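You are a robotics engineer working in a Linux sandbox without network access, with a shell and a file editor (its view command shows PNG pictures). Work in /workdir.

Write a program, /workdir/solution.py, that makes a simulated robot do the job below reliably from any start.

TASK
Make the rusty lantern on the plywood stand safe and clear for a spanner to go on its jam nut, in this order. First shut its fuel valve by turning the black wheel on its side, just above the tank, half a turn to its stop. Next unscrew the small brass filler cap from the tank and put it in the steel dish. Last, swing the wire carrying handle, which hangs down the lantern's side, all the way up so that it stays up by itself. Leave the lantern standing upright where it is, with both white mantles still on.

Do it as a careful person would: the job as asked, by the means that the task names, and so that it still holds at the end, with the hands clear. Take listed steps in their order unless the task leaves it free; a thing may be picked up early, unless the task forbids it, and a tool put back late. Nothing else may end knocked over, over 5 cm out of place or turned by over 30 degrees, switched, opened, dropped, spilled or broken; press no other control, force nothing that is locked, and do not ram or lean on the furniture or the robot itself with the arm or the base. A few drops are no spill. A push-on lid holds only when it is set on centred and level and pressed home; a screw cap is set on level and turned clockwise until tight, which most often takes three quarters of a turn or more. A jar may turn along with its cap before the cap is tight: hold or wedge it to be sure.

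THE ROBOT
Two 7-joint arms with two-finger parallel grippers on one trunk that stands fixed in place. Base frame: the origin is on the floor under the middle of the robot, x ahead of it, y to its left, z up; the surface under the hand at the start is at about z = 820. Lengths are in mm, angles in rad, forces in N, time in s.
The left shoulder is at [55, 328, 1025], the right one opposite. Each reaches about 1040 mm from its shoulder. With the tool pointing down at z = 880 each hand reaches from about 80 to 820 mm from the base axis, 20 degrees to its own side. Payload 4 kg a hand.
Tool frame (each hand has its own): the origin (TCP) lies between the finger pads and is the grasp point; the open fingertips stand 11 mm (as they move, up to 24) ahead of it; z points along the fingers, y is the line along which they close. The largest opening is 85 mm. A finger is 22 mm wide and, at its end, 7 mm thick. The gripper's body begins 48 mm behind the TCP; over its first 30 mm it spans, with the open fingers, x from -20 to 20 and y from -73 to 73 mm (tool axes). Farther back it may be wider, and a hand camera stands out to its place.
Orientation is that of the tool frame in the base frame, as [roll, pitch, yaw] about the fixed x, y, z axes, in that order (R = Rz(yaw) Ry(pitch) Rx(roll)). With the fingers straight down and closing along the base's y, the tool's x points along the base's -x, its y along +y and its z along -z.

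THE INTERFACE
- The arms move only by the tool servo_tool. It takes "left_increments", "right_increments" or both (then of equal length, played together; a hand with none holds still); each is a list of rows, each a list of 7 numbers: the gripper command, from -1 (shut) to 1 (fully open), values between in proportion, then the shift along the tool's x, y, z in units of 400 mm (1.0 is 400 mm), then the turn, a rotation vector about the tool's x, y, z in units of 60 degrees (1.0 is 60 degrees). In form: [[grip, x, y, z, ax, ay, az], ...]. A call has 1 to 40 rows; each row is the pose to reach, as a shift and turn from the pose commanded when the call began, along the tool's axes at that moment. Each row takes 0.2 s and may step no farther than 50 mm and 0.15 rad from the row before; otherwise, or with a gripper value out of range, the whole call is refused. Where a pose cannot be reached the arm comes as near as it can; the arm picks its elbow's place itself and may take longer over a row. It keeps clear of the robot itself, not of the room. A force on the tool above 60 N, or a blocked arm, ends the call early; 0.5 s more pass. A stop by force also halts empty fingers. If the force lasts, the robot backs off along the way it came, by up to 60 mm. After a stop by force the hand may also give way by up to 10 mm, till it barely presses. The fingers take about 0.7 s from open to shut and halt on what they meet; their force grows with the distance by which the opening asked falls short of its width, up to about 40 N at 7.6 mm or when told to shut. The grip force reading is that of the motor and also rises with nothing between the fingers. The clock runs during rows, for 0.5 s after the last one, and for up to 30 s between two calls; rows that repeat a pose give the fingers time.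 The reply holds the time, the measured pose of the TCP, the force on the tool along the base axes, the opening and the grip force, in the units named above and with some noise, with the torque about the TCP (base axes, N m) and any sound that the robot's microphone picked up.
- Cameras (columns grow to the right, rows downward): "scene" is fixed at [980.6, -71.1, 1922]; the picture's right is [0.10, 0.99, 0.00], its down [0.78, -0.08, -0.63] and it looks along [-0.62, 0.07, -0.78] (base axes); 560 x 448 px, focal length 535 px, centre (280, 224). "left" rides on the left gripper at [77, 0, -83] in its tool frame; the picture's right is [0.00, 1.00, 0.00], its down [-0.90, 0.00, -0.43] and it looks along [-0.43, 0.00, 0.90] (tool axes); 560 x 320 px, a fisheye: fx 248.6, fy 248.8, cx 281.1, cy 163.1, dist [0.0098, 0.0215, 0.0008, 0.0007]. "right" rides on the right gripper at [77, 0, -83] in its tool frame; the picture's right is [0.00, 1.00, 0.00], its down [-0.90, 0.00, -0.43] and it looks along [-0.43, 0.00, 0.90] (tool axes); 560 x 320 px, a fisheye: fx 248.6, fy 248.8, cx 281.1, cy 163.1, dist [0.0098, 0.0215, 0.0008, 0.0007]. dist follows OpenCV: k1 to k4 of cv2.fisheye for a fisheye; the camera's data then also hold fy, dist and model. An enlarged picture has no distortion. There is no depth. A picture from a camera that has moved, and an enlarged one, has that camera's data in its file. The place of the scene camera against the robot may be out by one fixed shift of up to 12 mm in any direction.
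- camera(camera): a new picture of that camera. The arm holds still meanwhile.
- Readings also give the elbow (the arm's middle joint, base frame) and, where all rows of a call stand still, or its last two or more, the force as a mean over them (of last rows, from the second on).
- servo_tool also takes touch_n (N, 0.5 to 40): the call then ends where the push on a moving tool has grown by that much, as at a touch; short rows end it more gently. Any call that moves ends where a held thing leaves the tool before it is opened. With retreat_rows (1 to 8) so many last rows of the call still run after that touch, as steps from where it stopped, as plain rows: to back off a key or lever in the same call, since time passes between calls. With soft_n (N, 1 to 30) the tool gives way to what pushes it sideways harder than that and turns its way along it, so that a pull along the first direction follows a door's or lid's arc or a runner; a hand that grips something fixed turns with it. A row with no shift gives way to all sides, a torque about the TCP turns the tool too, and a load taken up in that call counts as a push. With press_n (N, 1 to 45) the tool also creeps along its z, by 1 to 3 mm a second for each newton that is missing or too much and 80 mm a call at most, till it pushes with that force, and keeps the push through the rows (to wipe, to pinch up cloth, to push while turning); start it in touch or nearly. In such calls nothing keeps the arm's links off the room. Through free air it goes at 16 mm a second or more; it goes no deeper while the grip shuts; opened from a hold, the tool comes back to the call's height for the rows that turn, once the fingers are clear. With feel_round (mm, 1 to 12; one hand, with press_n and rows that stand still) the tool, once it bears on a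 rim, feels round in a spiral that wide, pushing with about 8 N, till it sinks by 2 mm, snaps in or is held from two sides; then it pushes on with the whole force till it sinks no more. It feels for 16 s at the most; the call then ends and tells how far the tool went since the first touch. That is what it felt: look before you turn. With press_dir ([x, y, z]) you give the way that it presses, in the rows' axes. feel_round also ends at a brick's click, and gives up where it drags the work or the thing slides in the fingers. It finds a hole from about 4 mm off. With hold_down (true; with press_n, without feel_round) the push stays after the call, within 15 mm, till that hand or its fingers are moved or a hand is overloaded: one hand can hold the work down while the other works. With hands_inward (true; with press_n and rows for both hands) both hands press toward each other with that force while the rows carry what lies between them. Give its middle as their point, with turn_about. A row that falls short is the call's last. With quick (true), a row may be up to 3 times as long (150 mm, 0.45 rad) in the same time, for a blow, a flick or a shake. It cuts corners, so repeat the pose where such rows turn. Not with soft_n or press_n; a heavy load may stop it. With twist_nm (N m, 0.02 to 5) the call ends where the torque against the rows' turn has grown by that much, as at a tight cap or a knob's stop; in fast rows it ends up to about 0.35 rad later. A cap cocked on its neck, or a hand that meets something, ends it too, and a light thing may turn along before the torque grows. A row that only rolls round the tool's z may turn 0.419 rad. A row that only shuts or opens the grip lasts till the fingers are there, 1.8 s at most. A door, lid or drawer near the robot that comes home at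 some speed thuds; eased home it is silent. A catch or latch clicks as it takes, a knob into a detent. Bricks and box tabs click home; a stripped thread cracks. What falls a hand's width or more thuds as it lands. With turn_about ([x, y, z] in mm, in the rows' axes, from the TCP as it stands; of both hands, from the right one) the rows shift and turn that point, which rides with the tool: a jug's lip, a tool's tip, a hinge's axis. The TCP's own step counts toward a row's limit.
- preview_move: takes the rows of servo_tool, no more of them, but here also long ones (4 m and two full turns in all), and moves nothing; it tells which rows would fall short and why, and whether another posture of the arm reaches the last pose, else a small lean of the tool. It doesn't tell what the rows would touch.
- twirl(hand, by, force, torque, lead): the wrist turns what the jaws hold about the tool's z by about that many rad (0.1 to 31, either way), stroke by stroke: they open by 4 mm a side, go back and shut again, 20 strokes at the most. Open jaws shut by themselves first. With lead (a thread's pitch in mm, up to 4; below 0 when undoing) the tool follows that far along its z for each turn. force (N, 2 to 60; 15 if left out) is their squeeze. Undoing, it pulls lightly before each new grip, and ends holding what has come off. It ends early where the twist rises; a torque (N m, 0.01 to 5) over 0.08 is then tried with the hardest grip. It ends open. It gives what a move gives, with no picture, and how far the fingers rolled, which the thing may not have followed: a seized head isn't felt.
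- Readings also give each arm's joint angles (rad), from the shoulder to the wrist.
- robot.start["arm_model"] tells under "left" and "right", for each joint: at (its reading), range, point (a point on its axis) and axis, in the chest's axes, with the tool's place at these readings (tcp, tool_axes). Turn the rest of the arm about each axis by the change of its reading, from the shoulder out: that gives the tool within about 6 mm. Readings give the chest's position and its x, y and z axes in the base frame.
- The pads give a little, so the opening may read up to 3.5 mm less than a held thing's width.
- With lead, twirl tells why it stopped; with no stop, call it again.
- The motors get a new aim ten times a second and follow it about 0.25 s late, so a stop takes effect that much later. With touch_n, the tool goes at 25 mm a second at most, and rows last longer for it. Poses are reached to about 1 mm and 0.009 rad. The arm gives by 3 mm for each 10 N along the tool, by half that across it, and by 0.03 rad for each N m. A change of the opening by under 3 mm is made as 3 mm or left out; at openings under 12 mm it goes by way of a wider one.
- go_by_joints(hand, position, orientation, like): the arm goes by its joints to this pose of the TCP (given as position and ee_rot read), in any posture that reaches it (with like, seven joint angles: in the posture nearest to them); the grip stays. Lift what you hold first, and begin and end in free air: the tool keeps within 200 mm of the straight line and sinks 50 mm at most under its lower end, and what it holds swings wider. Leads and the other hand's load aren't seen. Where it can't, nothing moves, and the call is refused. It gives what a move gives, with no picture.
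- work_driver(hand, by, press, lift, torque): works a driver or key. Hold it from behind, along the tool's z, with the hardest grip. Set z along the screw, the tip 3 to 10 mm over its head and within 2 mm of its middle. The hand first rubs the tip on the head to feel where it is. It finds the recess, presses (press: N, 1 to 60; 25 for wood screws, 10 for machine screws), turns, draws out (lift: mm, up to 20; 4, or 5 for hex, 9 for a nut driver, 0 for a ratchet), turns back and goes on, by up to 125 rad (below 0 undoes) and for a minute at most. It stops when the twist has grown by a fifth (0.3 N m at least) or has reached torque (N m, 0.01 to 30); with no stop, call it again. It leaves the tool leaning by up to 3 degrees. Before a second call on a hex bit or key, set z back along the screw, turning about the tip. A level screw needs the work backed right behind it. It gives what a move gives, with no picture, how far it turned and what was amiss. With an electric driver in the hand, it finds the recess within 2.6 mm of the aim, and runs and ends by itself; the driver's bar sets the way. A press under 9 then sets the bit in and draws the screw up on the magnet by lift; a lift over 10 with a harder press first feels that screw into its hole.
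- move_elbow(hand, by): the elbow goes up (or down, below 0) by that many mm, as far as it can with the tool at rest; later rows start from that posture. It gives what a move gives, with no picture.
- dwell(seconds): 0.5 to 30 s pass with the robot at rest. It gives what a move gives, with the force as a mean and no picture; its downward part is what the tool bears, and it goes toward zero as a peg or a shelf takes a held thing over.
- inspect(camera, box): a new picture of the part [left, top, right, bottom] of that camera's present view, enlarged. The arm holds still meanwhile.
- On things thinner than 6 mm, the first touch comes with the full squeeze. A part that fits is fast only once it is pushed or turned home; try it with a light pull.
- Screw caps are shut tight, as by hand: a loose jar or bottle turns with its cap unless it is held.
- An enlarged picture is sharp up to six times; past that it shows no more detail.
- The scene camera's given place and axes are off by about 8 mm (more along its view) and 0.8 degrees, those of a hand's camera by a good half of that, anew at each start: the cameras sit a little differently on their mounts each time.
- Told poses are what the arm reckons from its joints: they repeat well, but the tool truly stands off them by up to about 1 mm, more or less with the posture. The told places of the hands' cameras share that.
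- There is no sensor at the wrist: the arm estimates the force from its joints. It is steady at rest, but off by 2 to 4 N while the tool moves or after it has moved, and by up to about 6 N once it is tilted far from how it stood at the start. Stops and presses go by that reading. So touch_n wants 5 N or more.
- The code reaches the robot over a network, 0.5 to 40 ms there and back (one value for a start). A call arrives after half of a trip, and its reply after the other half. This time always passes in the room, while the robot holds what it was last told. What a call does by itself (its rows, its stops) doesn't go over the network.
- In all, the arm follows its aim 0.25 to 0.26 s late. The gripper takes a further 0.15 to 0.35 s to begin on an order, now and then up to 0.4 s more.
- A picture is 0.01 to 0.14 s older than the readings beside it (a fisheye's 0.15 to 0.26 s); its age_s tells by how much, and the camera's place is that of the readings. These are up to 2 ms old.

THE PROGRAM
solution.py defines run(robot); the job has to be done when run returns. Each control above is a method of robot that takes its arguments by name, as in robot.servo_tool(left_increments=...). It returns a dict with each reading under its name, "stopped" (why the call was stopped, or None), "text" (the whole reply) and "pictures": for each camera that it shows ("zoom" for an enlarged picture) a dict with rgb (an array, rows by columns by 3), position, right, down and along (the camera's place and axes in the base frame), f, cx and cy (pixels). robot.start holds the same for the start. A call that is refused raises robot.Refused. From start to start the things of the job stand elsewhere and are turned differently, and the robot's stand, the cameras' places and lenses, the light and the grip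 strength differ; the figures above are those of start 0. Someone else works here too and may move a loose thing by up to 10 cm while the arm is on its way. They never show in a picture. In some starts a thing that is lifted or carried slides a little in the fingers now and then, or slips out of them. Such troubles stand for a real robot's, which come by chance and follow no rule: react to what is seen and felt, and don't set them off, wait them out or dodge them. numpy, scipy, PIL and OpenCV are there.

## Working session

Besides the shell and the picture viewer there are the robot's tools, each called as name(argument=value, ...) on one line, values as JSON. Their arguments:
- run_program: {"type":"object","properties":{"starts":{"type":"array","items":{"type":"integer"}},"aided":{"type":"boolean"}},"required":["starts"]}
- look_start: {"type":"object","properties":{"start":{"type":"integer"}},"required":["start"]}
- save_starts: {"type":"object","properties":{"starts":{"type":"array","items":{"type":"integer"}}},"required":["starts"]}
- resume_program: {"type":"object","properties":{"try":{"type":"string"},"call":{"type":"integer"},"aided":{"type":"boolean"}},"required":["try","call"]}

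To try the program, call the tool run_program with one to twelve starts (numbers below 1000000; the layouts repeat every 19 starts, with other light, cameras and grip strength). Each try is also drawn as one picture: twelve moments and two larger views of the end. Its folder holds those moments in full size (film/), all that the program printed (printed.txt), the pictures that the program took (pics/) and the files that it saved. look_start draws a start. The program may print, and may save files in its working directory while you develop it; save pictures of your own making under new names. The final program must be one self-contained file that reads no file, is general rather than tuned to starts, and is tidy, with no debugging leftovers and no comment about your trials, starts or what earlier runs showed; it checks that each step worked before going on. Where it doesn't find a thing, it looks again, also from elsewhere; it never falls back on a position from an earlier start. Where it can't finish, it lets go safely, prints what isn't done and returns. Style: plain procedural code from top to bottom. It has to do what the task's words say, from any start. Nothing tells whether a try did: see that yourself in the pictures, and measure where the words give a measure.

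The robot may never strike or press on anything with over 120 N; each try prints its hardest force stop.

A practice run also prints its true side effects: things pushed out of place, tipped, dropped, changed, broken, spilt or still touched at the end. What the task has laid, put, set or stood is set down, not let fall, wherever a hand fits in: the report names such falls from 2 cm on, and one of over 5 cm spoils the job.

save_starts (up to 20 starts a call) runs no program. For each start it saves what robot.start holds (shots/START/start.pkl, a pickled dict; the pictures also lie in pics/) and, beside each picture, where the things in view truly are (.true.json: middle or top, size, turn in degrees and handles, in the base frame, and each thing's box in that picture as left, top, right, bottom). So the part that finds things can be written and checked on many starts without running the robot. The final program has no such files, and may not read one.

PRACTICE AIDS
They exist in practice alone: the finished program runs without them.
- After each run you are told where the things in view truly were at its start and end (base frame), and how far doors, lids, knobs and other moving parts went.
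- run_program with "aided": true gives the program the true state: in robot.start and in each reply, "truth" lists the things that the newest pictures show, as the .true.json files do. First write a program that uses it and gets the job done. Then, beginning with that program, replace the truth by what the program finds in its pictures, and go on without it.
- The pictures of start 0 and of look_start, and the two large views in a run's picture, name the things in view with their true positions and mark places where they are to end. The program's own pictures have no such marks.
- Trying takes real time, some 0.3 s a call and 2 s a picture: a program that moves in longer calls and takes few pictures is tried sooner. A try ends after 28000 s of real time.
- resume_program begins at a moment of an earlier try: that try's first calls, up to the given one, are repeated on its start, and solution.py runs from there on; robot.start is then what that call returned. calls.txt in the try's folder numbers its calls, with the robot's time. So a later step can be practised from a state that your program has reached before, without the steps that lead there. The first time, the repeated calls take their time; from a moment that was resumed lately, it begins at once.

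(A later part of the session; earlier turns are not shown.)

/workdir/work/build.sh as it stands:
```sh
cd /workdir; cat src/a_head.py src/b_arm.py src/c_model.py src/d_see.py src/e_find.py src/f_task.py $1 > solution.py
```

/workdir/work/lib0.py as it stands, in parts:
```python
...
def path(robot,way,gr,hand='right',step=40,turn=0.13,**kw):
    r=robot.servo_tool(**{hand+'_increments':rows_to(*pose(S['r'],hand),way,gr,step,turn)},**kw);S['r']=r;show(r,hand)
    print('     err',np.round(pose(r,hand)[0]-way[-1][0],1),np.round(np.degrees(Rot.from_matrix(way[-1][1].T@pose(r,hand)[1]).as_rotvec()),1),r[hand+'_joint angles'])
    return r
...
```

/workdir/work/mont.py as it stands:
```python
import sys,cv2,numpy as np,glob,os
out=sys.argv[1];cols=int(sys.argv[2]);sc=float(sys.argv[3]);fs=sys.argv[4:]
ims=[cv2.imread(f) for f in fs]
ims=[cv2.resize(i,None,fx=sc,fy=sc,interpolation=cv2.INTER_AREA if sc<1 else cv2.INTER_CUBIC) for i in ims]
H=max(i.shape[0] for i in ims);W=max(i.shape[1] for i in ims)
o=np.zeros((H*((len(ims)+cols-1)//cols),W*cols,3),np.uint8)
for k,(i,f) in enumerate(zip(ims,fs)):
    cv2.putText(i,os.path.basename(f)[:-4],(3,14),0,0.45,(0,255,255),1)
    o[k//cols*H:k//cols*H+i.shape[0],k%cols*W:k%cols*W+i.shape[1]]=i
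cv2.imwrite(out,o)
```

run_program(starts=[2003,2005], aided=true)

```text
start 2003: the program ran to its end; ended at 319 s after 185 calls; force stops 0; side effects: none; picture: runs/030_start2003/film.png
truly, at the start (base frame, mm): fuel valve wheel middle [654.0, 124.0, 989.0], turned to 180.0 degrees (shut 0.0, open 180.0); pressure lantern middle [640.0, 200.0, 1052.0], turned -90.0 degrees; parts dish top [357.0, -257.0, 834.0], turned -119.0 degrees; lantern bail middle [670.0, 158.0, 1003.0], turned to -0.0 degrees (shut 0.0, open 160.0); filler cap middle [563.0, 197.0, 968.0], turned -90.0 degrees; lantern mantle middle [651.0, 224.0, 1089.0], turned -90.0 degrees; looped generator tube middle [630.0, 196.0, 1069.0], turned -90.0 degrees; steel parts dish middle [357.0, -257.0, 841.0], turned -119.0 degrees; lantern mantle middle [651.0, 181.0, 1088.0], turned -90.0 degrees; generator jam nut middle [642.0, 194.0, 1023.0], turned to 0.0 degrees (shut 0.0, open 1440.0); pump plunger middle [530.0, -200.0, 830.0], slid to 0.0 (shut 0.0, open 90.0); wire brush middle [450.0, -520.0, 840.0], turned -82.0 degrees; lighter trigger middle [574.0, -209.0, 829.0], slid to -0.0 (shut 0.0, open 9.0); brass hand pump middle [530.0, -130.0, 830.0], turned 90.0 degrees; long gas lighter middle [586.0, -233.0, 829.0], turned -90.0 degrees; plywood work stand middle [650.0, 181.0, 852.0], turned -84.0 degrees
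truly, at the end (base frame, mm): fuel valve wheel middle [655.0, 125.0, 989.0], turned to 0.0 degrees (shut 0.0, open 180.0); pressure lantern middle [640.0, 201.0, 1052.0], turned -89.0 degrees; parts dish top [357.0, -257.0, 834.0], turned -119.0 degrees; lantern bail middle [648.0, 202.0, 1251.0], turned to 159.3 degrees (shut 0.0, open 160.0); right mantle holder middle [652.0, 181.0, 1112.0], turned to 0.0 degrees (shut 0.0, open 8.0); left mantle holder middle [651.0, 224.0, 1112.0], turned to 0.0 degrees (shut 0.0, open 8.0); lantern mantle middle [651.0, 182.0, 1088.0], turned -89.0 degrees; looped generator tube middle [630.0, 197.0, 1069.0], turned -89.0 degrees; lantern mantle middle [651.0, 226.0, 1089.0], turned -89.0 degrees; generator jam nut middle [642.0, 195.0, 1023.0], turned to 0.0 degrees (shut 0.0, open 1440.0)
truly, parts that move: fuel valve wheel turns from 0 (shut) to 180 (open) degrees: 180 at the start, -0 to 180 on the way, 0 at the end; lantern bail turns from 0 (shut) to 160 (open) degrees: -0 at the start, -0 to 159.3 on the way, 159.3 at the end; generator jam nut turns from 0 (shut) to 1440 (open) degrees: 0 at the start, 0 to 0 on the way, 0 at the end; pump plunger slides from 0 (shut) to 90 (open) mm: 0 at the start, 0 to 0 on the way, 0 at the end; lighter trigger slides from 0 (shut) to 9 (open) mm: -0 at the start, -0 to -0 on the way, -0 at the end; right mantle holder turns from 0 (shut) to 8 (open) degrees: -0 at the start, -0 to -0 on the way, 0 at the end; left mantle holder turns from 0 (shut) to 8 (open) degrees: 0 at the start, 0 to 0 on the way, 0 at the end; cable tie tail turns from 0 (shut) to -80 (open) degrees: -0 at the start, -0 to -0 on the way, -0 at the end
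The valve is shut, the cap lies in the dish and the handle stands up.

start 2005: the program ran to its end; ended at 320 s after 184 calls; force stops 0; side effects: none; picture: runs/030_start2005/film.png
truly, at the start (base frame, mm): fuel valve wheel middle [654.0, 74.0, 989.0], turned to 180.0 degrees (shut 0.0, open 180.0); pressure lantern middle [640.0, 150.0, 1052.0], turned -90.0 degrees; parts dish top [329.0, -245.0, 834.0], turned 68.0 degrees; lantern bail middle [670.0, 108.0, 1003.0], turned to -0.0 degrees (shut 0.0, open 160.0); filler cap middle [563.0, 147.0, 968.0], turned -90.0 degrees; steel parts dish middle [329.0, -245.0, 841.0], turned 68.0 degrees; lantern mantle middle [651.0, 174.0, 1089.0], turned -90.0 degrees; looped generator tube middle [630.0, 146.0, 1069.0], turned -90.0 degrees; right mantle holder middle [651.0, 129.0, 1112.0], turned to -0.0 degrees (shut 0.0, open 8.0); generator jam nut middle [642.0, 144.0, 1023.0], turned to 0.0 degrees (shut 0.0, open 1440.0); lantern mantle middle [651.0, 131.0, 1088.0], turned -90.0 degrees; pump plunger middle [530.0, -250.0, 830.0], slid to 0.0 (shut 0.0, open 90.0); lighter trigger middle [574.0, -259.0, 829.0], slid to -0.0 (shut 0.0, open 9.0); brass hand pump middle [530.0, -180.0, 830.0], turned 90.0 degrees; long gas lighter middle [586.0, -283.0, 829.0], turned -90.0 degrees; wire brush middle [450.0, -570.0, 840.0], turned -82.0 degrees
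truly, at the end (base frame, mm): fuel valve wheel middle [656.0, 74.0, 989.0], turned to 0.0 degrees (shut 0.0, open 180.0); pressure lantern middle [642.0, 151.0, 1052.0], turned -90.0 degrees; parts dish top [329.0, -245.0, 834.0], turned 68.0 degrees; lantern bail middle [650.0, 151.0, 1251.0], turned to 159.6 degrees (shut 0.0, open 160.0); right mantle holder middle [653.0, 130.0, 1112.0], turned to 0.0 degrees (shut 0.0, open 8.0); left mantle holder middle [653.0, 173.0, 1112.0], turned to 0.0 degrees (shut 0.0, open 8.0); lantern mantle middle [653.0, 131.0, 1088.0], turned -90.0 degrees; looped generator tube middle [632.0, 147.0, 1069.0], turned -90.0 degrees; lantern mantle middle [653.0, 175.0, 1089.0], turned -90.0 degrees
truly, parts that move: fuel valve wheel turns from 0 (shut) to 180 (open) degrees: 180 at the start, -0 to 180 on the way, 0 at the end; lantern bail turns from 0 (shut) to 160 (open) degrees: -0 at the start, -0 to 159.6 on the way, 159.6 at the end; right mantle holder turns from 0 (shut) to 8 (open) degrees: -0 at the start, -0 to -0 on the way, 0 at the end; generator jam nut turns from 0 (shut) to 1440 (open) degrees: 0 at the start, 0 to 0 on the way, 0 at the end; pump plunger slides from 0 (shut) to 90 (open) mm: 0 at the start, 0 to 0 on the way, 0 at the end; lighter trigger slides from 0 (shut) to 9 (open) mm: -0 at the start, -0 to -0 on the way, -0 at the end; left mantle holder turns from 0 (shut) to 8 (open) degrees: 0 at the start, 0 to 0 on the way, 0 at the end; cable tie tail turns from 0 (shut) to -80 (open) degrees: -0 at the start, -0 to -0 on the way, -0 at the end
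The valve is shut, the cap lies in the dish and the handle stands up.
```

```bash
cd /workdir; grep "^   \." runs/030_start2003/log.txt | tail -9 | cut -c1-200; cat > solution.py <<'EOF'
def run(robot):
    s=robot.start
    print(s['stopped'],s['right_position'],s['right_opening'],s['right_grip_force'],s['right_ft_force'])
    print([l for l in s['text'].splitlines() if 'sound' in l or 'heard' in l])
    print([(t['centre'],t.get('tilt')) for t in robot.camera(camera='right').get('truth',[]) if 'cap' in t['name']])
EOF
```

```text
   . 227.8 servo_tool 2 [553.9 202.4 979.2] 22.1 31.8 [0.1, -0.3, 1.0]  cap [563.0, 198.0, 971.0] 63.0  | wheel [655.
   . 231.8 servo_tool 17 [555.  191.4 980.1] 22.1 31.7 [-1.2, -0.1, 3.2]  cap [563.0, 198.0, 971.0] 127.0  | wheel [654
   . 234.1 servo_tool 4 [554.5 191.7 985.9] 22.1 31.5 [-1.6, -0.4, -1.6]  cap [562.0, 198.0, 977.0] 127.0  | wheel [654
   . 238.3 servo_tool 13 [ 471.5  119.9 1001. ] 22.1 31.3 [0.3, -0.8, -0.1]  cap [479.0, 127.0, 992.0] 127.0  | wheel [654
   . 243.0 servo_tool 16 [ 350.  -253.7  994.7] 22.1 31.2 [-1.3, 0.6, 1.3]  cap [350.0, -253.0, 981.0] -168.0 45 | wheel 
   . 246.3 servo_tool 7 [ 355.8 -258.1  903.8] 22.1 31.3 [0.2, 0.7, 1.5]  cap [355.0, -257.0, 890.0] -168.0 45 | wheel 
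   . 248.7 servo_tool 4 [ 356.8 -258.2  890. ] 22.1 32.1 [-0.4, -1.8, 0.3]  cap [355.0, -251.0, 878.0] -169.0 20 | wheel 
   . 253.7 servo_tool 25 [ 355.9 -258.3  860.7] 22.1 31.7 [-0.2, -1.5, 1.7] stopped in row 22 (right hand): the force on the tool changed by as mu cap [354.0, -251.0, 849.0] -169.0 20 | wheel 
```

resume_program(try="029_start2003", call=135, aided=true)

```text
start 2003: the program ran to its end; ended at 253 s after 1 calls; force stops 0; side effects: none; picture: runs/031_start2003/film.png
truly, at the start (base frame, mm): fuel valve wheel middle [654.0, 124.0, 989.0], turned to 180.0 degrees (shut 0.0, open 180.0); pressure lantern middle [640.0, 200.0, 1052.0], turned -90.0 degrees; parts dish top [357.0, -257.0, 834.0], turned -119.0 degrees; lantern bail middle [670.0, 158.0, 1003.0], turned to -0.0 degrees (shut 0.0, open 160.0); filler cap middle [563.0, 197.0, 968.0], turned -90.0 degrees; lantern mantle middle [651.0, 224.0, 1089.0], turned -90.0 degrees; looped generator tube middle [630.0, 196.0, 1069.0], turned -90.0 degrees; steel parts dish middle [357.0, -257.0, 841.0], turned -119.0 degrees; lantern mantle middle [651.0, 181.0, 1088.0], turned -90.0 degrees; generator jam nut middle [642.0, 194.0, 1023.0], turned to 0.0 degrees (shut 0.0, open 1440.0); pump plunger middle [530.0, -200.0, 830.0], slid to 0.0 (shut 0.0, open 90.0); wire brush middle [450.0, -520.0, 840.0], turned -82.0 degrees; lighter trigger middle [574.0, -209.0, 829.0], slid to -0.0 (shut 0.0, open 9.0); brass hand pump middle [530.0, -130.0, 830.0], turned 90.0 degrees; long gas lighter middle [586.0, -233.0, 829.0], turned -90.0 degrees; plywood work stand middle [650.0, 181.0, 852.0], turned -84.0 degrees
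truly, at the end (base frame, mm): fuel valve wheel middle [654.0, 125.0, 989.0], turned to 0.0 degrees (shut 0.0, open 180.0); pressure lantern middle [641.0, 202.0, 1052.0], turned -91.0 degrees; parts dish top [357.0, -257.0, 834.0], turned -119.0 degrees; lantern bail middle [671.0, 160.0, 1003.0], turned to -0.0 degrees (shut 0.0, open 160.0); steel parts dish middle [357.0, -257.0, 841.0], turned -119.0 degrees; filler cap middle [363.0, -281.0, 843.0], turned -177.0 degrees; pump plunger middle [530.0, -200.0, 830.0], slid to 0.0 (shut 0.0, open 90.0); brass hand pump middle [530.0, -130.0, 830.0], turned 90.0 degrees; lighter trigger middle [574.0, -209.0, 829.0], slid to -0.0 (shut 0.0, open 9.0); long gas lighter middle [586.0, -233.0, 829.0], turned -90.0 degrees; wire brush middle [450.0, -520.0, 840.0], turned -82.0 degrees; sponge middle [750.0, -420.0, 836.0]
truly, parts that move: fuel valve wheel turns from 0 (shut) to 180 (open) degrees: 180 at the start, -0 to 180 on the way, 0 at the end; lantern bail turns from 0 (shut) to 160 (open) degrees: -0 at the start, -0 to -0 on the way, -0 at the end; generator jam nut turns from 0 (shut) to 1440 (open) degrees: 0 at the start, 0 to 0 on the way, 0 at the end; pump plunger slides from 0 (shut) to 90 (open) mm: 0 at the start, 0 to 0 on the way, 0 at the end; lighter trigger slides from 0 (shut) to 9 (open) mm: -0 at the start, -0 to -0 on the way, -0 at the end; cable tie tail turns from 0 (shut) to -80 (open) degrees: -0 at the start, -0 to -0 on the way, -0 at the end; stove case handle turns from 0 (shut) to 90 (open) degrees: -0 at the start, -0 to -0 on the way, -0 at the end
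stopped in row 12 (right hand): the held thing left the tool; the commanded pose is now the measured one [356.5, -257.5, 872.2] 0.0 24.6 [-0.3, -1.6, 1.4]
[]
[([363.0, -281.0, 843.0], 0)]
```

resume_program(try="029_start2005", call=136, aided=true)

```text
start 2005: the program ran to its end; ended at 251 s after 1 calls; force stops 0; side effects: none; picture: runs/032_start2005/film.png
truly, at the start (base frame, mm): fuel valve wheel middle [654.0, 74.0, 989.0], turned to 180.0 degrees (shut 0.0, open 180.0); pressure lantern middle [640.0, 150.0, 1052.0], turned -90.0 degrees; parts dish top [329.0, -245.0, 834.0], turned 68.0 degrees; lantern bail middle [670.0, 108.0, 1003.0], turned to -0.0 degrees (shut 0.0, open 160.0); filler cap middle [563.0, 147.0, 968.0], turned -90.0 degrees; steel parts dish middle [329.0, -245.0, 841.0], turned 68.0 degrees; lantern mantle middle [651.0, 174.0, 1089.0], turned -90.0 degrees; looped generator tube middle [630.0, 146.0, 1069.0], turned -90.0 degrees; right mantle holder middle [651.0, 129.0, 1112.0], turned to -0.0 degrees (shut 0.0, open 8.0); generator jam nut middle [642.0, 144.0, 1023.0], turned to 0.0 degrees (shut 0.0, open 1440.0); lantern mantle middle [651.0, 131.0, 1088.0], turned -90.0 degrees; pump plunger middle [530.0, -250.0, 830.0], slid to 0.0 (shut 0.0, open 90.0); lighter trigger middle [574.0, -259.0, 829.0], slid to -0.0 (shut 0.0, open 9.0); brass hand pump middle [530.0, -180.0, 830.0], turned 90.0 degrees; long gas lighter middle [586.0, -283.0, 829.0], turned -90.0 degrees; wire brush middle [450.0, -570.0, 840.0], turned -82.0 degrees
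truly, at the end (base frame, mm): fuel valve wheel middle [656.0, 76.0, 989.0], turned to 0.0 degrees (shut 0.0, open 180.0); pressure lantern middle [644.0, 152.0, 1052.0], turned -92.0 degrees; parts dish top [329.0, -245.0, 834.0], turned 68.0 degrees; lantern bail middle [673.0, 110.0, 1003.0], turned to -0.0 degrees (shut 0.0, open 160.0); steel parts dish middle [329.0, -245.0, 841.0], turned 68.0 degrees; filler cap middle [342.0, -283.0, 843.0], turned 178.0 degrees; pump plunger middle [530.0, -250.0, 830.0], slid to 0.0 (shut 0.0, open 90.0); brass hand pump middle [530.0, -180.0, 830.0], turned 90.0 degrees; lighter trigger middle [574.0, -259.0, 829.0], slid to -0.0 (shut 0.0, open 9.0); long gas lighter middle [586.0, -283.0, 829.0], turned -90.0 degrees; wire brush middle [450.0, -570.0, 840.0], turned -82.0 degrees
truly, parts that move: fuel valve wheel turns from 0 (shut) to 180 (open) degrees: 180 at the start, -0 to 180 on the way, 0 at the end; lantern bail turns from 0 (shut) to 160 (open) degrees: -0 at the start, -0 to -0 on the way, -0 at the end; right mantle holder turns from 0 (shut) to 8 (open) degrees: -0 at the start, -0 to -0 on the way, 0 at the end; generator jam nut turns from 0 (shut) to 1440 (open) degrees: 0 at the start, 0 to 0 on the way, 0 at the end; pump plunger slides from 0 (shut) to 90 (open) mm: 0 at the start, 0 to 0 on the way, 0 at the end; lighter trigger slides from 0 (shut) to 9 (open) mm: -0 at the start, -0 to -0 on the way, -0 at the end; cable tie tail turns from 0 (shut) to -80 (open) degrees: -0 at the start, -0 to -0 on the way, -0 at the end; glue gun trigger turns from 0 (shut) to 16 (open) degrees: -0 at the start, -0 to -0 on the way, -0 at the end
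None [332.5, -242.0, 889.0] 34.8 0.0 [2.3, 0.2, -1.7]
[]
[([342.0, -283.0, 843.0], 0)]
```

```bash
cd /workdir; sh work/build.sh; cmp solution.py work/final_v1.py && echo restored
```

```text
restored
```

run_program(starts=[2010,2011,2012,2013,2014,2015,2016,2017,2018])

```text
start 2010: the program ran to its end; ended at 322 s after 169 calls; force stops 0; side effects: none; picture: runs/033_start2010/film.png
truly, at the start (base frame, mm): fuel valve wheel middle [654.0, 124.0, 989.0], turned to 180.0 degrees (shut 0.0, open 180.0); pressure lantern middle [640.0, 200.0, 1052.0], turned -90.0 degrees; parts dish top [351.0, -204.0, 834.0], turned -164.0 degrees; lantern bail middle [670.0, 158.0, 1003.0], turned to -0.0 degrees (shut 0.0, open 160.0); filler cap middle [563.0, 197.0, 968.0], turned -90.0 degrees; lantern mantle middle [651.0, 224.0, 1089.0], turned -90.0 degrees; looped generator tube middle [630.0, 196.0, 1069.0], turned -90.0 degrees; lantern mantle middle [651.0, 181.0, 1088.0], turned -90.0 degrees; generator jam nut middle [642.0, 194.0, 1023.0], turned to 0.0 degrees (shut 0.0, open 1440.0); steel parts dish middle [351.0, -204.0, 841.0], turned -164.0 degrees; pump plunger middle [530.0, -200.0, 830.0], slid to 0.0 (shut 0.0, open 90.0); wire brush middle [450.0, -520.0, 840.0], turned -82.0 degrees; lighter trigger middle [574.0, -209.0, 829.0], slid to -0.0 (shut 0.0, open 9.0); brass hand pump middle [530.0, -130.0, 830.0], turned 90.0 degrees; long gas lighter middle [586.0, -233.0, 829.0], turned -90.0 degrees; plywood work stand middle [650.0, 181.0, 852.0], turned -84.0 degrees
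truly, at the end (base frame, mm): fuel valve wheel middle [659.0, 125.0, 989.0], turned to 0.0 degrees (shut 0.0, open 180.0); pressure lantern middle [643.0, 201.0, 1052.0], turned -89.0 degrees; parts dish top [351.0, -204.0, 834.0], turned -164.0 degrees; lantern bail middle [651.0, 201.0, 1251.0], turned to 159.3 degrees (shut 0.0, open 160.0); right mantle holder middle [655.0, 181.0, 1112.0], turned to 0.0 degrees (shut 0.0, open 8.0); left mantle holder middle [654.0, 224.0, 1112.0], turned to 0.0 degrees (shut 0.0, open 8.0); lantern mantle middle [655.0, 182.0, 1088.0], turned -89.0 degrees; looped generator tube middle [633.0, 197.0, 1069.0], turned -89.0 degrees; lantern mantle middle [654.0, 225.0, 1089.0], turned -89.0 degrees; generator jam nut middle [645.0, 195.0, 1023.0], turned to -0.0 degrees (shut 0.0, open 1440.0)
truly, parts that move: fuel valve wheel turns from 0 (shut) to 180 (open) degrees: 180 at the start, -0 to 180 on the way, 0 at the end; lantern bail turns from 0 (shut) to 160 (open) degrees: -0 at the start, -0 to 159.3 on the way, 159.3 at the end; generator jam nut turns from 0 (shut) to 1440 (open) degrees: 0 at the start, 0 to 0 on the way, -0 at the end; pump plunger slides from 0 (shut) to 90 (open) mm: 0 at the start, 0 to 0 on the way, 0 at the end; lighter trigger slides from 0 (shut) to 9 (open) mm: -0 at the start, -0 to -0 on the way, -0 at the end; right mantle holder turns from 0 (shut) to 8 (open) degrees: -0 at the start, -0 to -0 on the way, 0 at the end; left mantle holder turns from 0 (shut) to 8 (open) degrees: 0 at the start, 0 to 0 on the way, 0 at the end; cable tie tail turns from 0 (shut) to -80 (open) degrees: -0 at the start, -0 to -0 on the way, -0 at the end
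The valve is shut, the cap lies in the dish and the handle stands up.

start 2011: the program ran to its end; ended at 320 s after 169 calls; force stops 0; side effects: none; picture: runs/033_start2011/film.png
truly, at the start (base frame, mm): fuel valve wheel middle [654.0, 74.0, 989.0], turned to 180.0 degrees (shut 0.0, open 180.0); pressure lantern middle [640.0, 150.0, 1052.0], turned -90.0 degrees; parts dish top [310.0, -258.0, 834.0], turned -53.0 degrees; lantern bail middle [670.0, 108.0, 1003.0], turned to -0.0 degrees (shut 0.0, open 160.0); filler cap middle [563.0, 147.0, 968.0], turned -90.0 degrees; steel parts dish middle [310.0, -258.0, 841.0], turned -53.0 degrees; lantern mantle middle [651.0, 174.0, 1089.0], turned -90.0 degrees; looped generator tube middle [630.0, 146.0, 1069.0], turned -90.0 degrees; right mantle holder middle [651.0, 129.0, 1112.0], turned to -0.0 degrees (shut 0.0, open 8.0); generator jam nut middle [642.0, 144.0, 1023.0], turned to 0.0 degrees (shut 0.0, open 1440.0); lantern mantle middle [651.0, 131.0, 1088.0], turned -90.0 degrees; pump plunger middle [530.0, -250.0, 830.0], slid to 0.0 (shut 0.0, open 90.0); lighter trigger middle [574.0, -259.0, 829.0], slid to -0.0 (shut 0.0, open 9.0); brass hand pump middle [530.0, -180.0, 830.0], turned 90.0 degrees; long gas lighter middle [586.0, -283.0, 829.0], turned -90.0 degrees; wire brush middle [450.0, -570.0, 840.0], turned -82.0 degrees
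truly, at the end (base frame, mm): fuel valve wheel middle [655.0, 76.0, 989.0], turned to 0.0 degrees (shut 0.0, open 180.0); pressure lantern middle [641.0, 152.0, 1052.0], turned -90.0 degrees; parts dish top [310.0, -258.0, 834.0], turned -53.0 degrees; lantern bail middle [649.0, 152.0, 1251.0], turned to 159.3 degrees (shut 0.0, open 160.0); right mantle holder middle [652.0, 132.0, 1112.0], turned to 0.0 degrees (shut 0.0, open 8.0); left mantle holder middle [652.0, 175.0, 1112.0], turned to 0.0 degrees (shut 0.0, open 8.0); lantern mantle middle [651.0, 133.0, 1088.0], turned -90.0 degrees; looped generator tube middle [630.0, 148.0, 1069.0], turned -90.0 degrees; lantern mantle middle [651.0, 176.0, 1089.0], turned -90.0 degrees
truly, parts that move: fuel valve wheel turns from 0 (shut) to 180 (open) degrees: 180 at the start, -0 to 180 on the way, 0 at the end; lantern bail turns from 0 (shut) to 160 (open) degrees: -0 at the start, -0 to 159.3 on the way, 159.3 at the end; right mantle holder turns from 0 (shut) to 8 (open) degrees: -0 at the start, -0 to -0 on the way, 0 at the end; generator jam nut turns from 0 (shut) to 1440 (open) degrees: 0 at the start, 0 to 0 on the way, -0 at the end; pump plunger slides from 0 (shut) to 90 (open) mm: 0 at the start, 0 to 0 on the way, 0 at the end; lighter trigger slides from 0 (shut) to 9 (open) mm: -0 at the start, -0 to -0 on the way, -0 at the end; left mantle holder turns from 0 (shut) to 8 (open) degrees: 0 at the start, 0 to 0 on the way, 0 at the end; cable tie tail turns from 0 (shut) to -80 (open) degrees: -0 at the start, -0 to -0 on the way, -0 at the end
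The valve is shut, the cap lies in the dish and the handle stands up.

start 2012: the program ran to its end; ended at 316 s after 171 calls; force stops 0; side effects: none; picture: runs/033_start2012/film.png
truly, at the start (base frame, mm): fuel valve wheel middle [704.0, 74.0, 989.0], turned to 180.0 degrees (shut 0.0, open 180.0); pressure lantern middle [690.0, 150.0, 1052.0], turned -90.0 degrees; parts dish top [445.0, 27.0, 834.0], turned 13.0 degrees; lantern bail middle [720.0, 108.0, 1003.0], turned to -0.0 degrees (shut 0.0, open 160.0); filler cap middle [613.0, 147.0, 968.0], turned -90.0 degrees; lantern mantle middle [701.0, 174.0, 1089.0], turned -90.0 degrees; looped generator tube middle [680.0, 146.0, 1069.0], turned -90.0 degrees; pump plunger middle [580.0, -250.0, 830.0], slid to 0.0 (shut 0.0, open 90.0); right mantle holder middle [701.0, 129.0, 1112.0], turned to -0.0 degrees (shut 0.0, open 8.0); lantern mantle middle [701.0, 131.0, 1088.0], turned -90.0 degrees; brass hand pump middle [580.0, -180.0, 830.0], turned 90.0 degrees; lighter trigger middle [624.0, -259.0, 829.0], slid to -0.0 (shut 0.0, open 9.0); wire brush middle [500.0, -570.0, 840.0], turned -82.0 degrees; long gas lighter middle [636.0, -283.0, 829.0], turned -90.0 degrees; steel parts dish middle [445.0, 27.0, 841.0], turned 13.0 degrees; hard foam pad middle [730.0, 372.0, 840.0], turned -90.0 degrees
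truly, at the end (base frame, mm): fuel valve wheel middle [703.0, 76.0, 989.0], turned to 0.0 degrees (shut 0.0, open 180.0); pressure lantern middle [688.0, 153.0, 1052.0], turned -90.0 degrees; parts dish top [445.0, 27.0, 834.0], turned 13.0 degrees; lantern bail middle [696.0, 153.0, 1251.0], turned to 159.5 degrees (shut 0.0, open 160.0); right mantle holder middle [699.0, 132.0, 1112.0], turned to 0.0 degrees (shut 0.0, open 8.0); left mantle holder middle [699.0, 175.0, 1112.0], turned to 0.0 degrees (shut 0.0, open 8.0); lantern mantle middle [699.0, 133.0, 1088.0], turned -90.0 degrees; looped generator tube middle [678.0, 149.0, 1069.0], turned -90.0 degrees; lantern mantle middle [699.0, 177.0, 1089.0], turned -90.0 degrees
truly, parts that move: fuel valve wheel turns from 0 (shut) to 180 (open) degrees: 180 at the start, -0 to 180 on the way, 0 at the end; lantern bail turns from 0 (shut) to 160 (open) degrees: -0 at the start, -0 to 159.5 on the way, 159.5 at the end; pump plunger slides from 0 (shut) to 90 (open) mm: 0 at the start, 0 to 0 on the way, 0 at the end; right mantle holder turns from 0 (shut) to 8 (open) degrees: -0 at the start, -0 to -0 on the way, 0 at the end; lighter trigger slides from 0 (shut) to 9 (open) mm: -0 at the start, -0 to -0 on the way, -0 at the end; generator jam nut turns from 0 (shut) to 1440 (open) degrees: 0 at the start, 0 to 0 on the way, -0 at the end; left mantle holder turns from 0 (shut) to 8 (open) degrees: 0 at the start, 0 to 0 on the way, 0 at the end; cable tie tail turns from 0 (shut) to -80 (open) degrees: -0 at the start, -0 to -0 on the way, -0 at the end
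The valve is shut, the cap lies in the dish and the handle stands up.

start 2013: the program ran to its end; ended at 324 s after 169 calls; force stops 0; side effects: none; picture: runs/033_start2013/film.png
truly, at the start (base frame, mm): fuel valve wheel middle [604.0, 74.0, 989.0], turned to 180.0 degrees (shut 0.0, open 180.0); pressure lantern middle [590.0, 150.0, 1052.0], turned -90.0 degrees; parts dish top [298.0, -57.0, 834.0], turned 39.0 degrees; lantern bail middle [620.0, 108.0, 1003.0], turned to -0.0 degrees (shut 0.0, open 160.0); lantern mantle middle [601.0, 174.0, 1089.0], turned -90.0 degrees; filler cap middle [513.0, 147.0, 968.0], turned -90.0 degrees; looped generator tube middle [580.0, 146.0, 1069.0], turned -90.0 degrees; lantern mantle middle [601.0, 131.0, 1088.0], turned -90.0 degrees; generator jam nut middle [592.0, 144.0, 1023.0], turned to 0.0 degrees (shut 0.0, open 1440.0); pump plunger middle [480.0, -250.0, 830.0], slid to 0.0 (shut 0.0, open 90.0); lighter trigger middle [524.0, -259.0, 829.0], slid to -0.0 (shut 0.0, open 9.0); brass hand pump middle [480.0, -180.0, 830.0], turned 90.0 degrees; long gas lighter middle [536.0, -283.0, 829.0], turned -90.0 degrees; hard foam pad middle [630.0, 372.0, 840.0], turned -90.0 degrees; wire brush middle [400.0, -570.0, 840.0], turned -82.0 degrees; hood nut middle [681.0, 278.0, 890.0], turned -90.0 degrees
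truly, at the end (base frame, mm): fuel valve wheel middle [607.0, 75.0, 989.0], turned to 0.0 degrees (shut 0.0, open 180.0); pressure lantern middle [593.0, 151.0, 1052.0], turned -90.0 degrees; parts dish top [298.0, -57.0, 834.0], turned 39.0 degrees; lantern bail middle [601.0, 151.0, 1251.0], turned to 159.2 degrees (shut 0.0, open 160.0); right mantle holder middle [604.0, 131.0, 1112.0], turned to 0.0 degrees (shut 0.0, open 8.0); left mantle holder middle [604.0, 174.0, 1112.0], turned to 0.0 degrees (shut 0.0, open 8.0); lantern mantle middle [604.0, 132.0, 1088.0], turned -90.0 degrees; looped generator tube middle [583.0, 147.0, 1069.0], turned -90.0 degrees; lantern mantle middle [603.0, 176.0, 1089.0], turned -90.0 degrees; three-eighths spanner middle [542.0, 620.0, 823.0], turned -6.0 degrees
truly, parts that move: fuel valve wheel turns from 0 (shut) to 180 (open) degrees: 180 at the start, -0 to 180 on the way, 0 at the end; lantern bail turns from 0 (shut) to 160 (open) degrees: -0 at the start, -0 to 159.2 on the way, 159.2 at the end; generator jam nut turns from 0 (shut) to 1440 (open) degrees: 0 at the start, 0 to 0 on the way, 0 at the end; pump plunger slides from 0 (shut) to 90 (open) mm: 0 at the start, 0 to 0 on the way, 0 at the end; lighter trigger slides from 0 (shut) to 9 (open) mm: -0 at the start, -0 to -0 on the way, -0 at the end; right mantle holder turns from 0 (shut) to 8 (open) degrees: -0 at the start, -0 to -0 on the way, 0 at the end; left mantle holder turns from 0 (shut) to 8 (open) degrees: 0 at the start, 0 to 0 on the way, 0 at the end; cable tie tail turns from 0 (shut) to -80 (open) degrees: -0 at the start, -0 to -0 on the way, -0 at the end
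The valve is shut, the cap lies in the dish and the handle stands up.

start 2014: the program ran to its end; ended at 329 s after 171 calls; force stops 0; side effects: none; picture: runs/033_start2014/film.png
truly, at the start (base frame, mm): fuel valve wheel middle [604.0, 74.0, 989.0], turned to 180.0 degrees (shut 0.0, open 180.0); pressure lantern middle [590.0, 150.0, 1052.0], turned -90.0 degrees; parts dish top [300.0, -294.0, 834.0], turned 110.0 degrees; lantern bail middle [620.0, 108.0, 1003.0], turned to -0.0 degrees (shut 0.0, open 160.0); lantern mantle middle [601.0, 174.0, 1089.0], turned -90.0 degrees; filler cap middle [513.0, 147.0, 968.0], turned -90.0 degrees; looped generator tube middle [580.0, 146.0, 1069.0], turned -90.0 degrees; right mantle holder middle [601.0, 129.0, 1112.0], turned to -0.0 degrees (shut 0.0, open 8.0); steel parts dish middle [300.0, -294.0, 841.0], turned 110.0 degrees; lantern mantle middle [601.0, 131.0, 1088.0], turned -90.0 degrees; generator jam nut middle [592.0, 144.0, 1023.0], turned to 0.0 degrees (shut 0.0, open 1440.0); pump plunger middle [480.0, -250.0, 830.0], slid to 0.0 (shut 0.0, open 90.0); lighter trigger middle [524.0, -259.0, 829.0], slid to -0.0 (shut 0.0, open 9.0); brass hand pump middle [480.0, -180.0, 830.0], turned 90.0 degrees; long gas lighter middle [536.0, -283.0, 829.0], turned -90.0 degrees; hard foam pad middle [630.0, 372.0, 840.0], turned -90.0 degrees
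truly, at the end (base frame, mm): fuel valve wheel middle [604.0, 75.0, 989.0], turned to 0.0 degrees (shut 0.0, open 180.0); pressure lantern middle [590.0, 151.0, 1052.0], turned -89.0 degrees; parts dish top [300.0, -294.0, 834.0], turned 110.0 degrees; lantern bail middle [597.0, 151.0, 1251.0], turned to 159.4 degrees (shut 0.0, open 160.0); right mantle holder middle [601.0, 130.0, 1112.0], turned to 0.0 degrees (shut 0.0, open 8.0); left mantle holder middle [600.0, 173.0, 1112.0], turned to 0.0 degrees (shut 0.0, open 8.0); lantern mantle middle [601.0, 132.0, 1088.0], turned -89.0 degrees; looped generator tube middle [579.0, 147.0, 1069.0], turned -89.0 degrees; lantern mantle middle [600.0, 175.0, 1089.0], turned -89.0 degrees; three-eighths spanner middle [542.0, 620.0, 823.0], turned -6.0 degrees
truly, parts that move: fuel valve wheel turns from 0 (shut) to 180 (open) degrees: 180 at the start, -0 to 180 on the way, 0 at the end; lantern bail turns from 0 (shut) to 160 (open) degrees: -0 at the start, -0 to 159.4 on the way, 159.4 at the end; right mantle holder turns from 0 (shut) to 8 (open) degrees: -0 at the start, -0 to -0 on the way, 0 at the end; generator jam nut turns from 0 (shut) to 1440 (open) degrees: 0 at the start, 0 to 0 on the way, 0 at the end; pump plunger slides from 0 (shut) to 90 (open) mm: 0 at the start, 0 to 0 on the way, 0 at the end; lighter trigger slides from 0 (shut) to 9 (open) mm: -0 at the start, -0 to -0 on the way, -0 at the end; left mantle holder turns from 0 (shut) to 8 (open) degrees: 0 at the start, 0 to 0 on the way, 0 at the end; cable tie tail turns from 0 (shut) to -80 (open) degrees: -0 at the start, -0 to -0 on the way, -0 at the end
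The valve is shut, the cap lies in the dish and the handle stands up.

start 2015: the program ran to its end; ended at 319 s after 171 calls; force stops 0; side effects: none; picture: runs/033_start2015/film.png
truly, at the start (base frame, mm): fuel valve wheel middle [704.0, 74.0, 989.0], turned to 180.0 degrees (shut 0.0, open 180.0); pressure lantern middle [690.0, 150.0, 1052.0], turned -90.0 degrees; parts dish top [406.0, -74.0, 834.0], turned -7.0 degrees; lantern bail middle [720.0, 108.0, 1003.0], turned to -0.0 degrees (shut 0.0, open 160.0); filler cap middle [613.0, 147.0, 968.0], turned -90.0 degrees; left mantle holder middle [701.0, 172.0, 1112.0], turned to 0.0 degrees (shut 0.0, open 8.0); lantern mantle middle [701.0, 174.0, 1089.0], turned -90.0 degrees; looped generator tube middle [680.0, 146.0, 1069.0], turned -90.0 degrees; pump plunger middle [580.0, -250.0, 830.0], slid to 0.0 (shut 0.0, open 90.0); right mantle holder middle [701.0, 129.0, 1112.0], turned to -0.0 degrees (shut 0.0, open 8.0); lantern mantle middle [701.0, 131.0, 1088.0], turned -90.0 degrees; brass hand pump middle [580.0, -180.0, 830.0], turned 90.0 degrees; steel parts dish middle [406.0, -74.0, 841.0], turned -7.0 degrees; lighter trigger middle [624.0, -259.0, 829.0], slid to -0.0 (shut 0.0, open 9.0); wire brush middle [500.0, -570.0, 840.0], turned -82.0 degrees; long gas lighter middle [636.0, -283.0, 829.0], turned -90.0 degrees
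truly, at the end (base frame, mm): fuel valve wheel middle [710.0, 75.0, 989.0], turned to 0.0 degrees (shut 0.0, open 180.0); pressure lantern middle [694.0, 151.0, 1052.0], turned -89.0 degrees; parts dish top [406.0, -74.0, 834.0], turned -6.0 degrees; lantern bail middle [703.0, 150.0, 1251.0], turned to 158.9 degrees (shut 0.0, open 160.0); right mantle holder middle [706.0, 131.0, 1112.0], turned to 0.0 degrees (shut 0.0, open 8.0); left mantle holder middle [705.0, 174.0, 1112.0], turned to 0.0 degrees (shut 0.0, open 8.0); lantern mantle middle [705.0, 132.0, 1088.0], turned -89.0 degrees; looped generator tube middle [684.0, 147.0, 1069.0], turned -89.0 degrees; lantern mantle middle [704.0, 175.0, 1089.0], turned -89.0 degrees
truly, parts that move: fuel valve wheel turns from 0 (shut) to 180 (open) degrees: 180 at the start, -0 to 180 on the way, 0 at the end; lantern bail turns from 0 (shut) to 160 (open) degrees: -0 at the start, -0 to 158.9 on the way, 158.9 at the end; left mantle holder turns from 0 (shut) to 8 (open) degrees: 0 at the start, 0 to 0 on the way, 0 at the end; pump plunger slides from 0 (shut) to 90 (open) mm: 0 at the start, 0 to 0 on the way, 0 at the end; right mantle holder turns from 0 (shut) to 8 (open) degrees: -0 at the start, -0 to -0 on the way, 0 at the end; lighter trigger slides from 0 (shut) to 9 (open) mm: -0 at the start, -0 to -0 on the way, -0 at the end; generator jam nut turns from 0 (shut) to 1440 (open) degrees: 0 at the start, 0 to 0 on the way, 0 at the end; cable tie tail turns from 0 (shut) to -80 (open) degrees: -0 at the start, -0 to -0 on the way, -0 at the end
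The valve is shut, the cap lies in the dish and the handle stands up.

start 2016: the program ran to its end; ended at 316 s after 172 calls; force stops 0; side effects: none; picture: runs/033_start2016/film.png
truly, at the start (base frame, mm): fuel valve wheel middle [654.0, 74.0, 989.0], turned to 180.0 degrees (shut 0.0, open 180.0); pressure lantern middle [640.0, 150.0, 1052.0], turned -90.0 degrees; parts dish top [332.0, -119.0, 834.0], turned 35.0 degrees; lantern bail middle [670.0, 108.0, 1003.0], turned to -0.0 degrees (shut 0.0, open 160.0); filler cap middle [563.0, 147.0, 968.0], turned -90.0 degrees; lantern mantle middle [651.0, 174.0, 1089.0], turned -90.0 degrees; looped generator tube middle [630.0, 146.0, 1069.0], turned -90.0 degrees; right mantle holder middle [651.0, 129.0, 1112.0], turned to -0.0 degrees (shut 0.0, open 8.0); generator jam nut middle [642.0, 144.0, 1023.0], turned to 0.0 degrees (shut 0.0, open 1440.0); lantern mantle middle [651.0, 131.0, 1088.0], turned -90.0 degrees; pump plunger middle [530.0, -250.0, 830.0], slid to 0.0 (shut 0.0, open 90.0); lighter trigger middle [574.0, -259.0, 829.0], slid to -0.0 (shut 0.0, open 9.0); steel parts dish middle [332.0, -119.0, 841.0], turned 35.0 degrees; brass hand pump middle [530.0, -180.0, 830.0], turned 90.0 degrees; long gas lighter middle [586.0, -283.0, 829.0], turned -90.0 degrees; wire brush middle [450.0, -570.0, 840.0], turned -82.0 degrees
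truly, at the end (base frame, mm): fuel valve wheel middle [657.0, 76.0, 989.0], turned to 0.0 degrees (shut 0.0, open 180.0); pressure lantern middle [641.0, 152.0, 1052.0], turned -89.0 degrees; parts dish top [332.0, -119.0, 834.0], turned 35.0 degrees; lantern bail middle [649.0, 152.0, 1251.0], turned to 159.5 degrees (shut 0.0, open 160.0); right mantle holder middle [653.0, 131.0, 1112.0], turned to 0.0 degrees (shut 0.0, open 8.0); left mantle holder middle [652.0, 174.0, 1112.0], turned to 0.0 degrees (shut 0.0, open 8.0); lantern mantle middle [653.0, 133.0, 1088.0], turned -89.0 degrees; looped generator tube middle [631.0, 148.0, 1069.0], turned -89.0 degrees; lantern mantle middle [652.0, 176.0, 1089.0], turned -89.0 degrees
truly, parts that move: fuel valve wheel turns from 0 (shut) to 180 (open) degrees: 180 at the start, -0 to 180 on the way, 0 at the end; lantern bail turns from 0 (shut) to 160 (open) degrees: -0 at the start, -0 to 159.5 on the way, 159.5 at the end; right mantle holder turns from 0 (shut) to 8 (open) degrees: -0 at the start, -0 to -0 on the way, 0 at the end; generator jam nut turns from 0 (shut) to 1440 (open) degrees: 0 at the start, 0 to 0 on the way, 0 at the end; pump plunger slides from 0 (shut) to 90 (open) mm: 0 at the start, 0 to 0 on the way, 0 at the end; lighter trigger slides from 0 (shut) to 9 (open) mm: -0 at the start, -0 to -0 on the way, -0 at the end; left mantle holder turns from 0 (shut) to 8 (open) degrees: 0 at the start, 0 to 0 on the way, 0 at the end; cable tie tail turns from 0 (shut) to -80 (open) degrees: -0 at the start, -0 to -0 on the way, -0 at the end
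The valve is shut, the cap lies in the dish and the handle stands up.

start 2017: the program ran to its end; ended at 319 s after 171 calls; force stops 0; side effects: none; picture: runs/033_start2017/film.png
truly, at the start (base frame, mm): fuel valve wheel middle [654.0, 74.0, 989.0], turned to 180.0 degrees (shut 0.0, open 180.0); pressure lantern middle [640.0, 150.0, 1052.0], turned -90.0 degrees; parts dish top [337.0, -265.0, 834.0], turned 93.0 degrees; lantern bail middle [670.0, 108.0, 1003.0], turned to -0.0 degrees (shut 0.0, open 160.0); steel parts dish middle [337.0, -265.0, 841.0], turned 93.0 degrees; filler cap middle [563.0, 147.0, 968.0], turned -90.0 degrees; lantern mantle middle [651.0, 174.0, 1089.0], turned -90.0 degrees; looped generator tube middle [630.0, 146.0, 1069.0], turned -90.0 degrees; right mantle holder middle [651.0, 129.0, 1112.0], turned to -0.0 degrees (shut 0.0, open 8.0); generator jam nut middle [642.0, 144.0, 1023.0], turned to 0.0 degrees (shut 0.0, open 1440.0); lantern mantle middle [651.0, 131.0, 1088.0], turned -90.0 degrees; pump plunger middle [530.0, -250.0, 830.0], slid to 0.0 (shut 0.0, open 90.0); lighter trigger middle [574.0, -259.0, 829.0], slid to -0.0 (shut 0.0, open 9.0); brass hand pump middle [530.0, -180.0, 830.0], turned 90.0 degrees; long gas lighter middle [586.0, -283.0, 829.0], turned -90.0 degrees; wire brush middle [450.0, -570.0, 840.0], turned -82.0 degrees
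truly, at the end (base frame, mm): fuel valve wheel middle [658.0, 72.0, 989.0], turned to 0.8 degrees (shut 0.0, open 180.0); pressure lantern middle [643.0, 148.0, 1052.0], turned -90.0 degrees; parts dish top [337.0, -265.0, 834.0], turned 93.0 degrees; lantern bail middle [651.0, 148.0, 1251.0], turned to 159.3 degrees (shut 0.0, open 160.0); right mantle holder middle [654.0, 128.0, 1112.0], turned to 0.0 degrees (shut 0.0, open 8.0); left mantle holder middle [654.0, 171.0, 1112.0], turned to 0.0 degrees (shut 0.0, open 8.0); lantern mantle middle [654.0, 129.0, 1088.0], turned -90.0 degrees; looped generator tube middle [633.0, 144.0, 1069.0], turned -90.0 degrees; lantern mantle middle [654.0, 172.0, 1089.0], turned -90.0 degrees
truly, parts that move: fuel valve wheel turns from 0 (shut) to 180 (open) degrees: 180 at the start, 0.6 to 180 on the way, 0.8 at the end; lantern bail turns from 0 (shut) to 160 (open) degrees: -0 at the start, -0 to 159.3 on the way, 159.3 at the end; right mantle holder turns from 0 (shut) to 8 (open) degrees: -0 at the start, -0 to -0 on the way, 0 at the end; generator jam nut turns from 0 (shut) to 1440 (open) degrees: 0 at the start, 0 to 0 on the way, 0 at the end; pump plunger slides from 0 (shut) to 90 (open) mm: 0 at the start, 0 to 0 on the way, 0 at the end; lighter trigger slides from 0 (shut) to 9 (open) mm: -0 at the start, -0 to -0 on the way, -0 at the end; left mantle holder turns from 0 (shut) to 8 (open) degrees: 0 at the start, 0 to 0 on the way, 0 at the end; cable tie tail turns from 0 (shut) to -80 (open) degrees: -0 at the start, -0 to -0 on the way, -0 at the end
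The valve is shut, the cap lies in the dish and the handle stands up.

start 2018: the program ran to its end; ended at 472 s after 281 calls; force stops 0; side effects: none; picture: runs/033_start2018/film.png
truly, at the start (base frame, mm): fuel valve wheel middle [604.0, 74.0, 989.0], turned to 180.0 degrees (shut 0.0, open 180.0); pressure lantern middle [590.0, 150.0, 1052.0], turned -90.0 degrees; parts dish top [374.0, -312.0, 834.0], turned -5.0 degrees; lantern bail middle [620.0, 108.0, 1003.0], turned to -0.0 degrees (shut 0.0, open 160.0); lantern mantle middle [601.0, 174.0, 1089.0], turned -90.0 degrees; filler cap middle [513.0, 147.0, 968.0], turned -90.0 degrees; looped generator tube middle [580.0, 146.0, 1069.0], turned -90.0 degrees; steel parts dish middle [374.0, -312.0, 841.0], turned -5.0 degrees; right mantle holder middle [601.0, 129.0, 1112.0], turned to -0.0 degrees (shut 0.0, open 8.0); lantern mantle middle [601.0, 131.0, 1088.0], turned -90.0 degrees; generator jam nut middle [592.0, 144.0, 1023.0], turned to 0.0 degrees (shut 0.0, open 1440.0); pump plunger middle [480.0, -250.0, 830.0], slid to 0.0 (shut 0.0, open 90.0); lighter trigger middle [524.0, -259.0, 829.0], slid to -0.0 (shut 0.0, open 9.0); brass hand pump middle [480.0, -180.0, 830.0], turned 90.0 degrees; long gas lighter middle [536.0, -283.0, 829.0], turned -90.0 degrees; hard foam pad middle [630.0, 372.0, 840.0], turned -90.0 degrees
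truly, at the end (base frame, mm): fuel valve wheel middle [603.0, 75.0, 989.0], turned to 1.1 degrees (shut 0.0, open 180.0); pressure lantern middle [589.0, 152.0, 1052.0], turned -90.0 degrees; parts dish top [374.0, -312.0, 834.0], turned -4.0 degrees; lantern bail middle [597.0, 152.0, 1251.0], turned to 159.7 degrees (shut 0.0, open 160.0); right mantle holder middle [600.0, 131.0, 1112.0], turned to 0.0 degrees (shut 0.0, open 8.0); left mantle holder middle [601.0, 174.0, 1112.0], turned to 0.0 degrees (shut 0.0, open 8.0); lantern mantle middle [600.0, 132.0, 1088.0], turned -90.0 degrees; looped generator tube middle [579.0, 148.0, 1069.0], turned -90.0 degrees; lantern mantle middle [601.0, 176.0, 1089.0], turned -90.0 degrees; three-eighths spanner middle [542.0, 620.0, 823.0], turned -6.0 degrees
truly, parts that move: fuel valve wheel turns from 0 (shut) to 180 (open) degrees: 180 at the start, 1.1 to 180 on the way, 1.1 at the end; lantern bail turns from 0 (shut) to 160 (open) degrees: -0 at the start, -0 to 159.7 on the way, 159.7 at the end; right mantle holder turns from 0 (shut) to 8 (open) degrees: -0 at the start, -0 to -0 on the way, 0 at the end; generator jam nut turns from 0 (shut) to 1440 (open) degrees: 0 at the start, 0 to 0 on the way, 0 at the end; pump plunger slides from 0 (shut) to 90 (open) mm: 0 at the start, 0 to 0 on the way, 0 at the end; lighter trigger slides from 0 (shut) to 9 (open) mm: -0 at the start, -0 to -0 on the way, -0 at the end; left mantle holder turns from 0 (shut) to 8 (open) degrees: 0 at the start, 0 to 0 on the way, 0 at the end; cable tie tail turns from 0 (shut) to -80 (open) degrees: -0 at the start, -0 to -0 on the way, -0 at the end
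The valve is shut, the cap lies in the dish and the handle stands up.
```

```bash
cd /workdir; python3 - <<'EOF'
from PIL import Image, ImageDraw
import glob,os,subprocess
W=Image.new('RGB',(5*260,2*240))
for k,s in enumerate(range(2010,2019)):
    f=sorted(glob.glob(f'runs/033_start{s}/film/*.png'))[-1]
    im=Image.open(f).convert('RGB'); w,h=im.size
    im=im.crop((int(w*.16),int(h*.28),int(w*.16)+int(h*.72)+int(w*.12),h)).resize((260,222))
    W.paste(im,(k%5*260,k//5*240)); ImageDraw.Draw(W).text((k%5*260+4,k//5*240+225),str(s),fill='yellow')
W.save('/tmp/e.png')
a=sorted(glob.glob('runs/033_start2018/pics/*_right.png')); z=sorted(glob.glob('runs/033_start2018/pics/*_zoom.png'))
n=lambda f:int(os.path.basename(f)[:3])
sel=[f for f in a if n(z[-5])<n(f)<n(z[-4])-1]
print([n(f) for f in z],[n(f) for f in sel])
subprocess.run(['python3','work/mont.py','/tmp/m.png','5','0.55']+sel[:30])
EOF
awk '$2>232 && $2<432 {printf "%s:%d%s ", $1,$2, substr($4,1,1)}' runs/033_start2018/calls.txt
```

```text
[8, 17, 23, 28, 33, 36, 53, 56, 64, 69, 75, 89, 145, 150, 294, 298, 313, 317] [154, 158, 166, 168, 172, 175, 178, 182, 185, 195, 198, 206, 208, 212, 215, 219, 222, 225, 235, 238, 246, 248, 252, 255, 258, 261, 265, 274, 278, 285, 287]
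119:232d 120:232c 121:232i 122:234s 123:235d 124:235c 125:235i 126:238s 127:243s 128:244d 129:244c 130:246s 131:247d 132:247c 133:249s 134:254s 135:255s 136:258s 137:259s 138:260d 139:260c 140:262d 141:262c 142:263s 143:265s 144:266d 145:266c 146:268s 147:269d 148:269c 149:271s 150:272d 151:272c 152:274s 153:275d 154:275c 155:278s 156:279d 157:279c 158:280s 159:282s 160:287s 161:288s 162:290s 163:292s 164:294s 165:295d 166:295c 167:297s 168:298d 169:298c 170:299s 171:304s 172:305s 173:308s 174:309s 175:310d 176:310c 177:312d 178:312c 179:314s 180:315s 181:316d 182:316c 183:318s 184:319d 185:319c 186:321s 187:322d 188:322c 189:324s 190:325d 191:325c 192:328s 193:329d 194:329c 195:331s 196:332s 197:338s 198:338s 199:340s 200:342s 201:344s 202:345d 203:345c 204:347s 205:348d 206:348c 207:349s 208:354s 209:355s 210:358s 211:359s 212:360d 213:360c 214:362d 215:362c 216:363s 217:365s 218:366d 219:366c 220:368s 221:369d 222:369c 223:371s 224:372d 225:372c 226:374s 227:375d 228:375c 229:378s 230:379d 231:379c 232:380s 233:382s 234:388s 235:388s 236:390s 237:392s 238:394s 239:395d 240:395c 241:397s 242:398d 243:398c 244:399s 245:404s 246:405s 247:408s 248:409s 249:410d 250:410c 251:412d 252:412c 253:413s 254:415s 255:428g 256:429d 257:429c 258:429i 
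```

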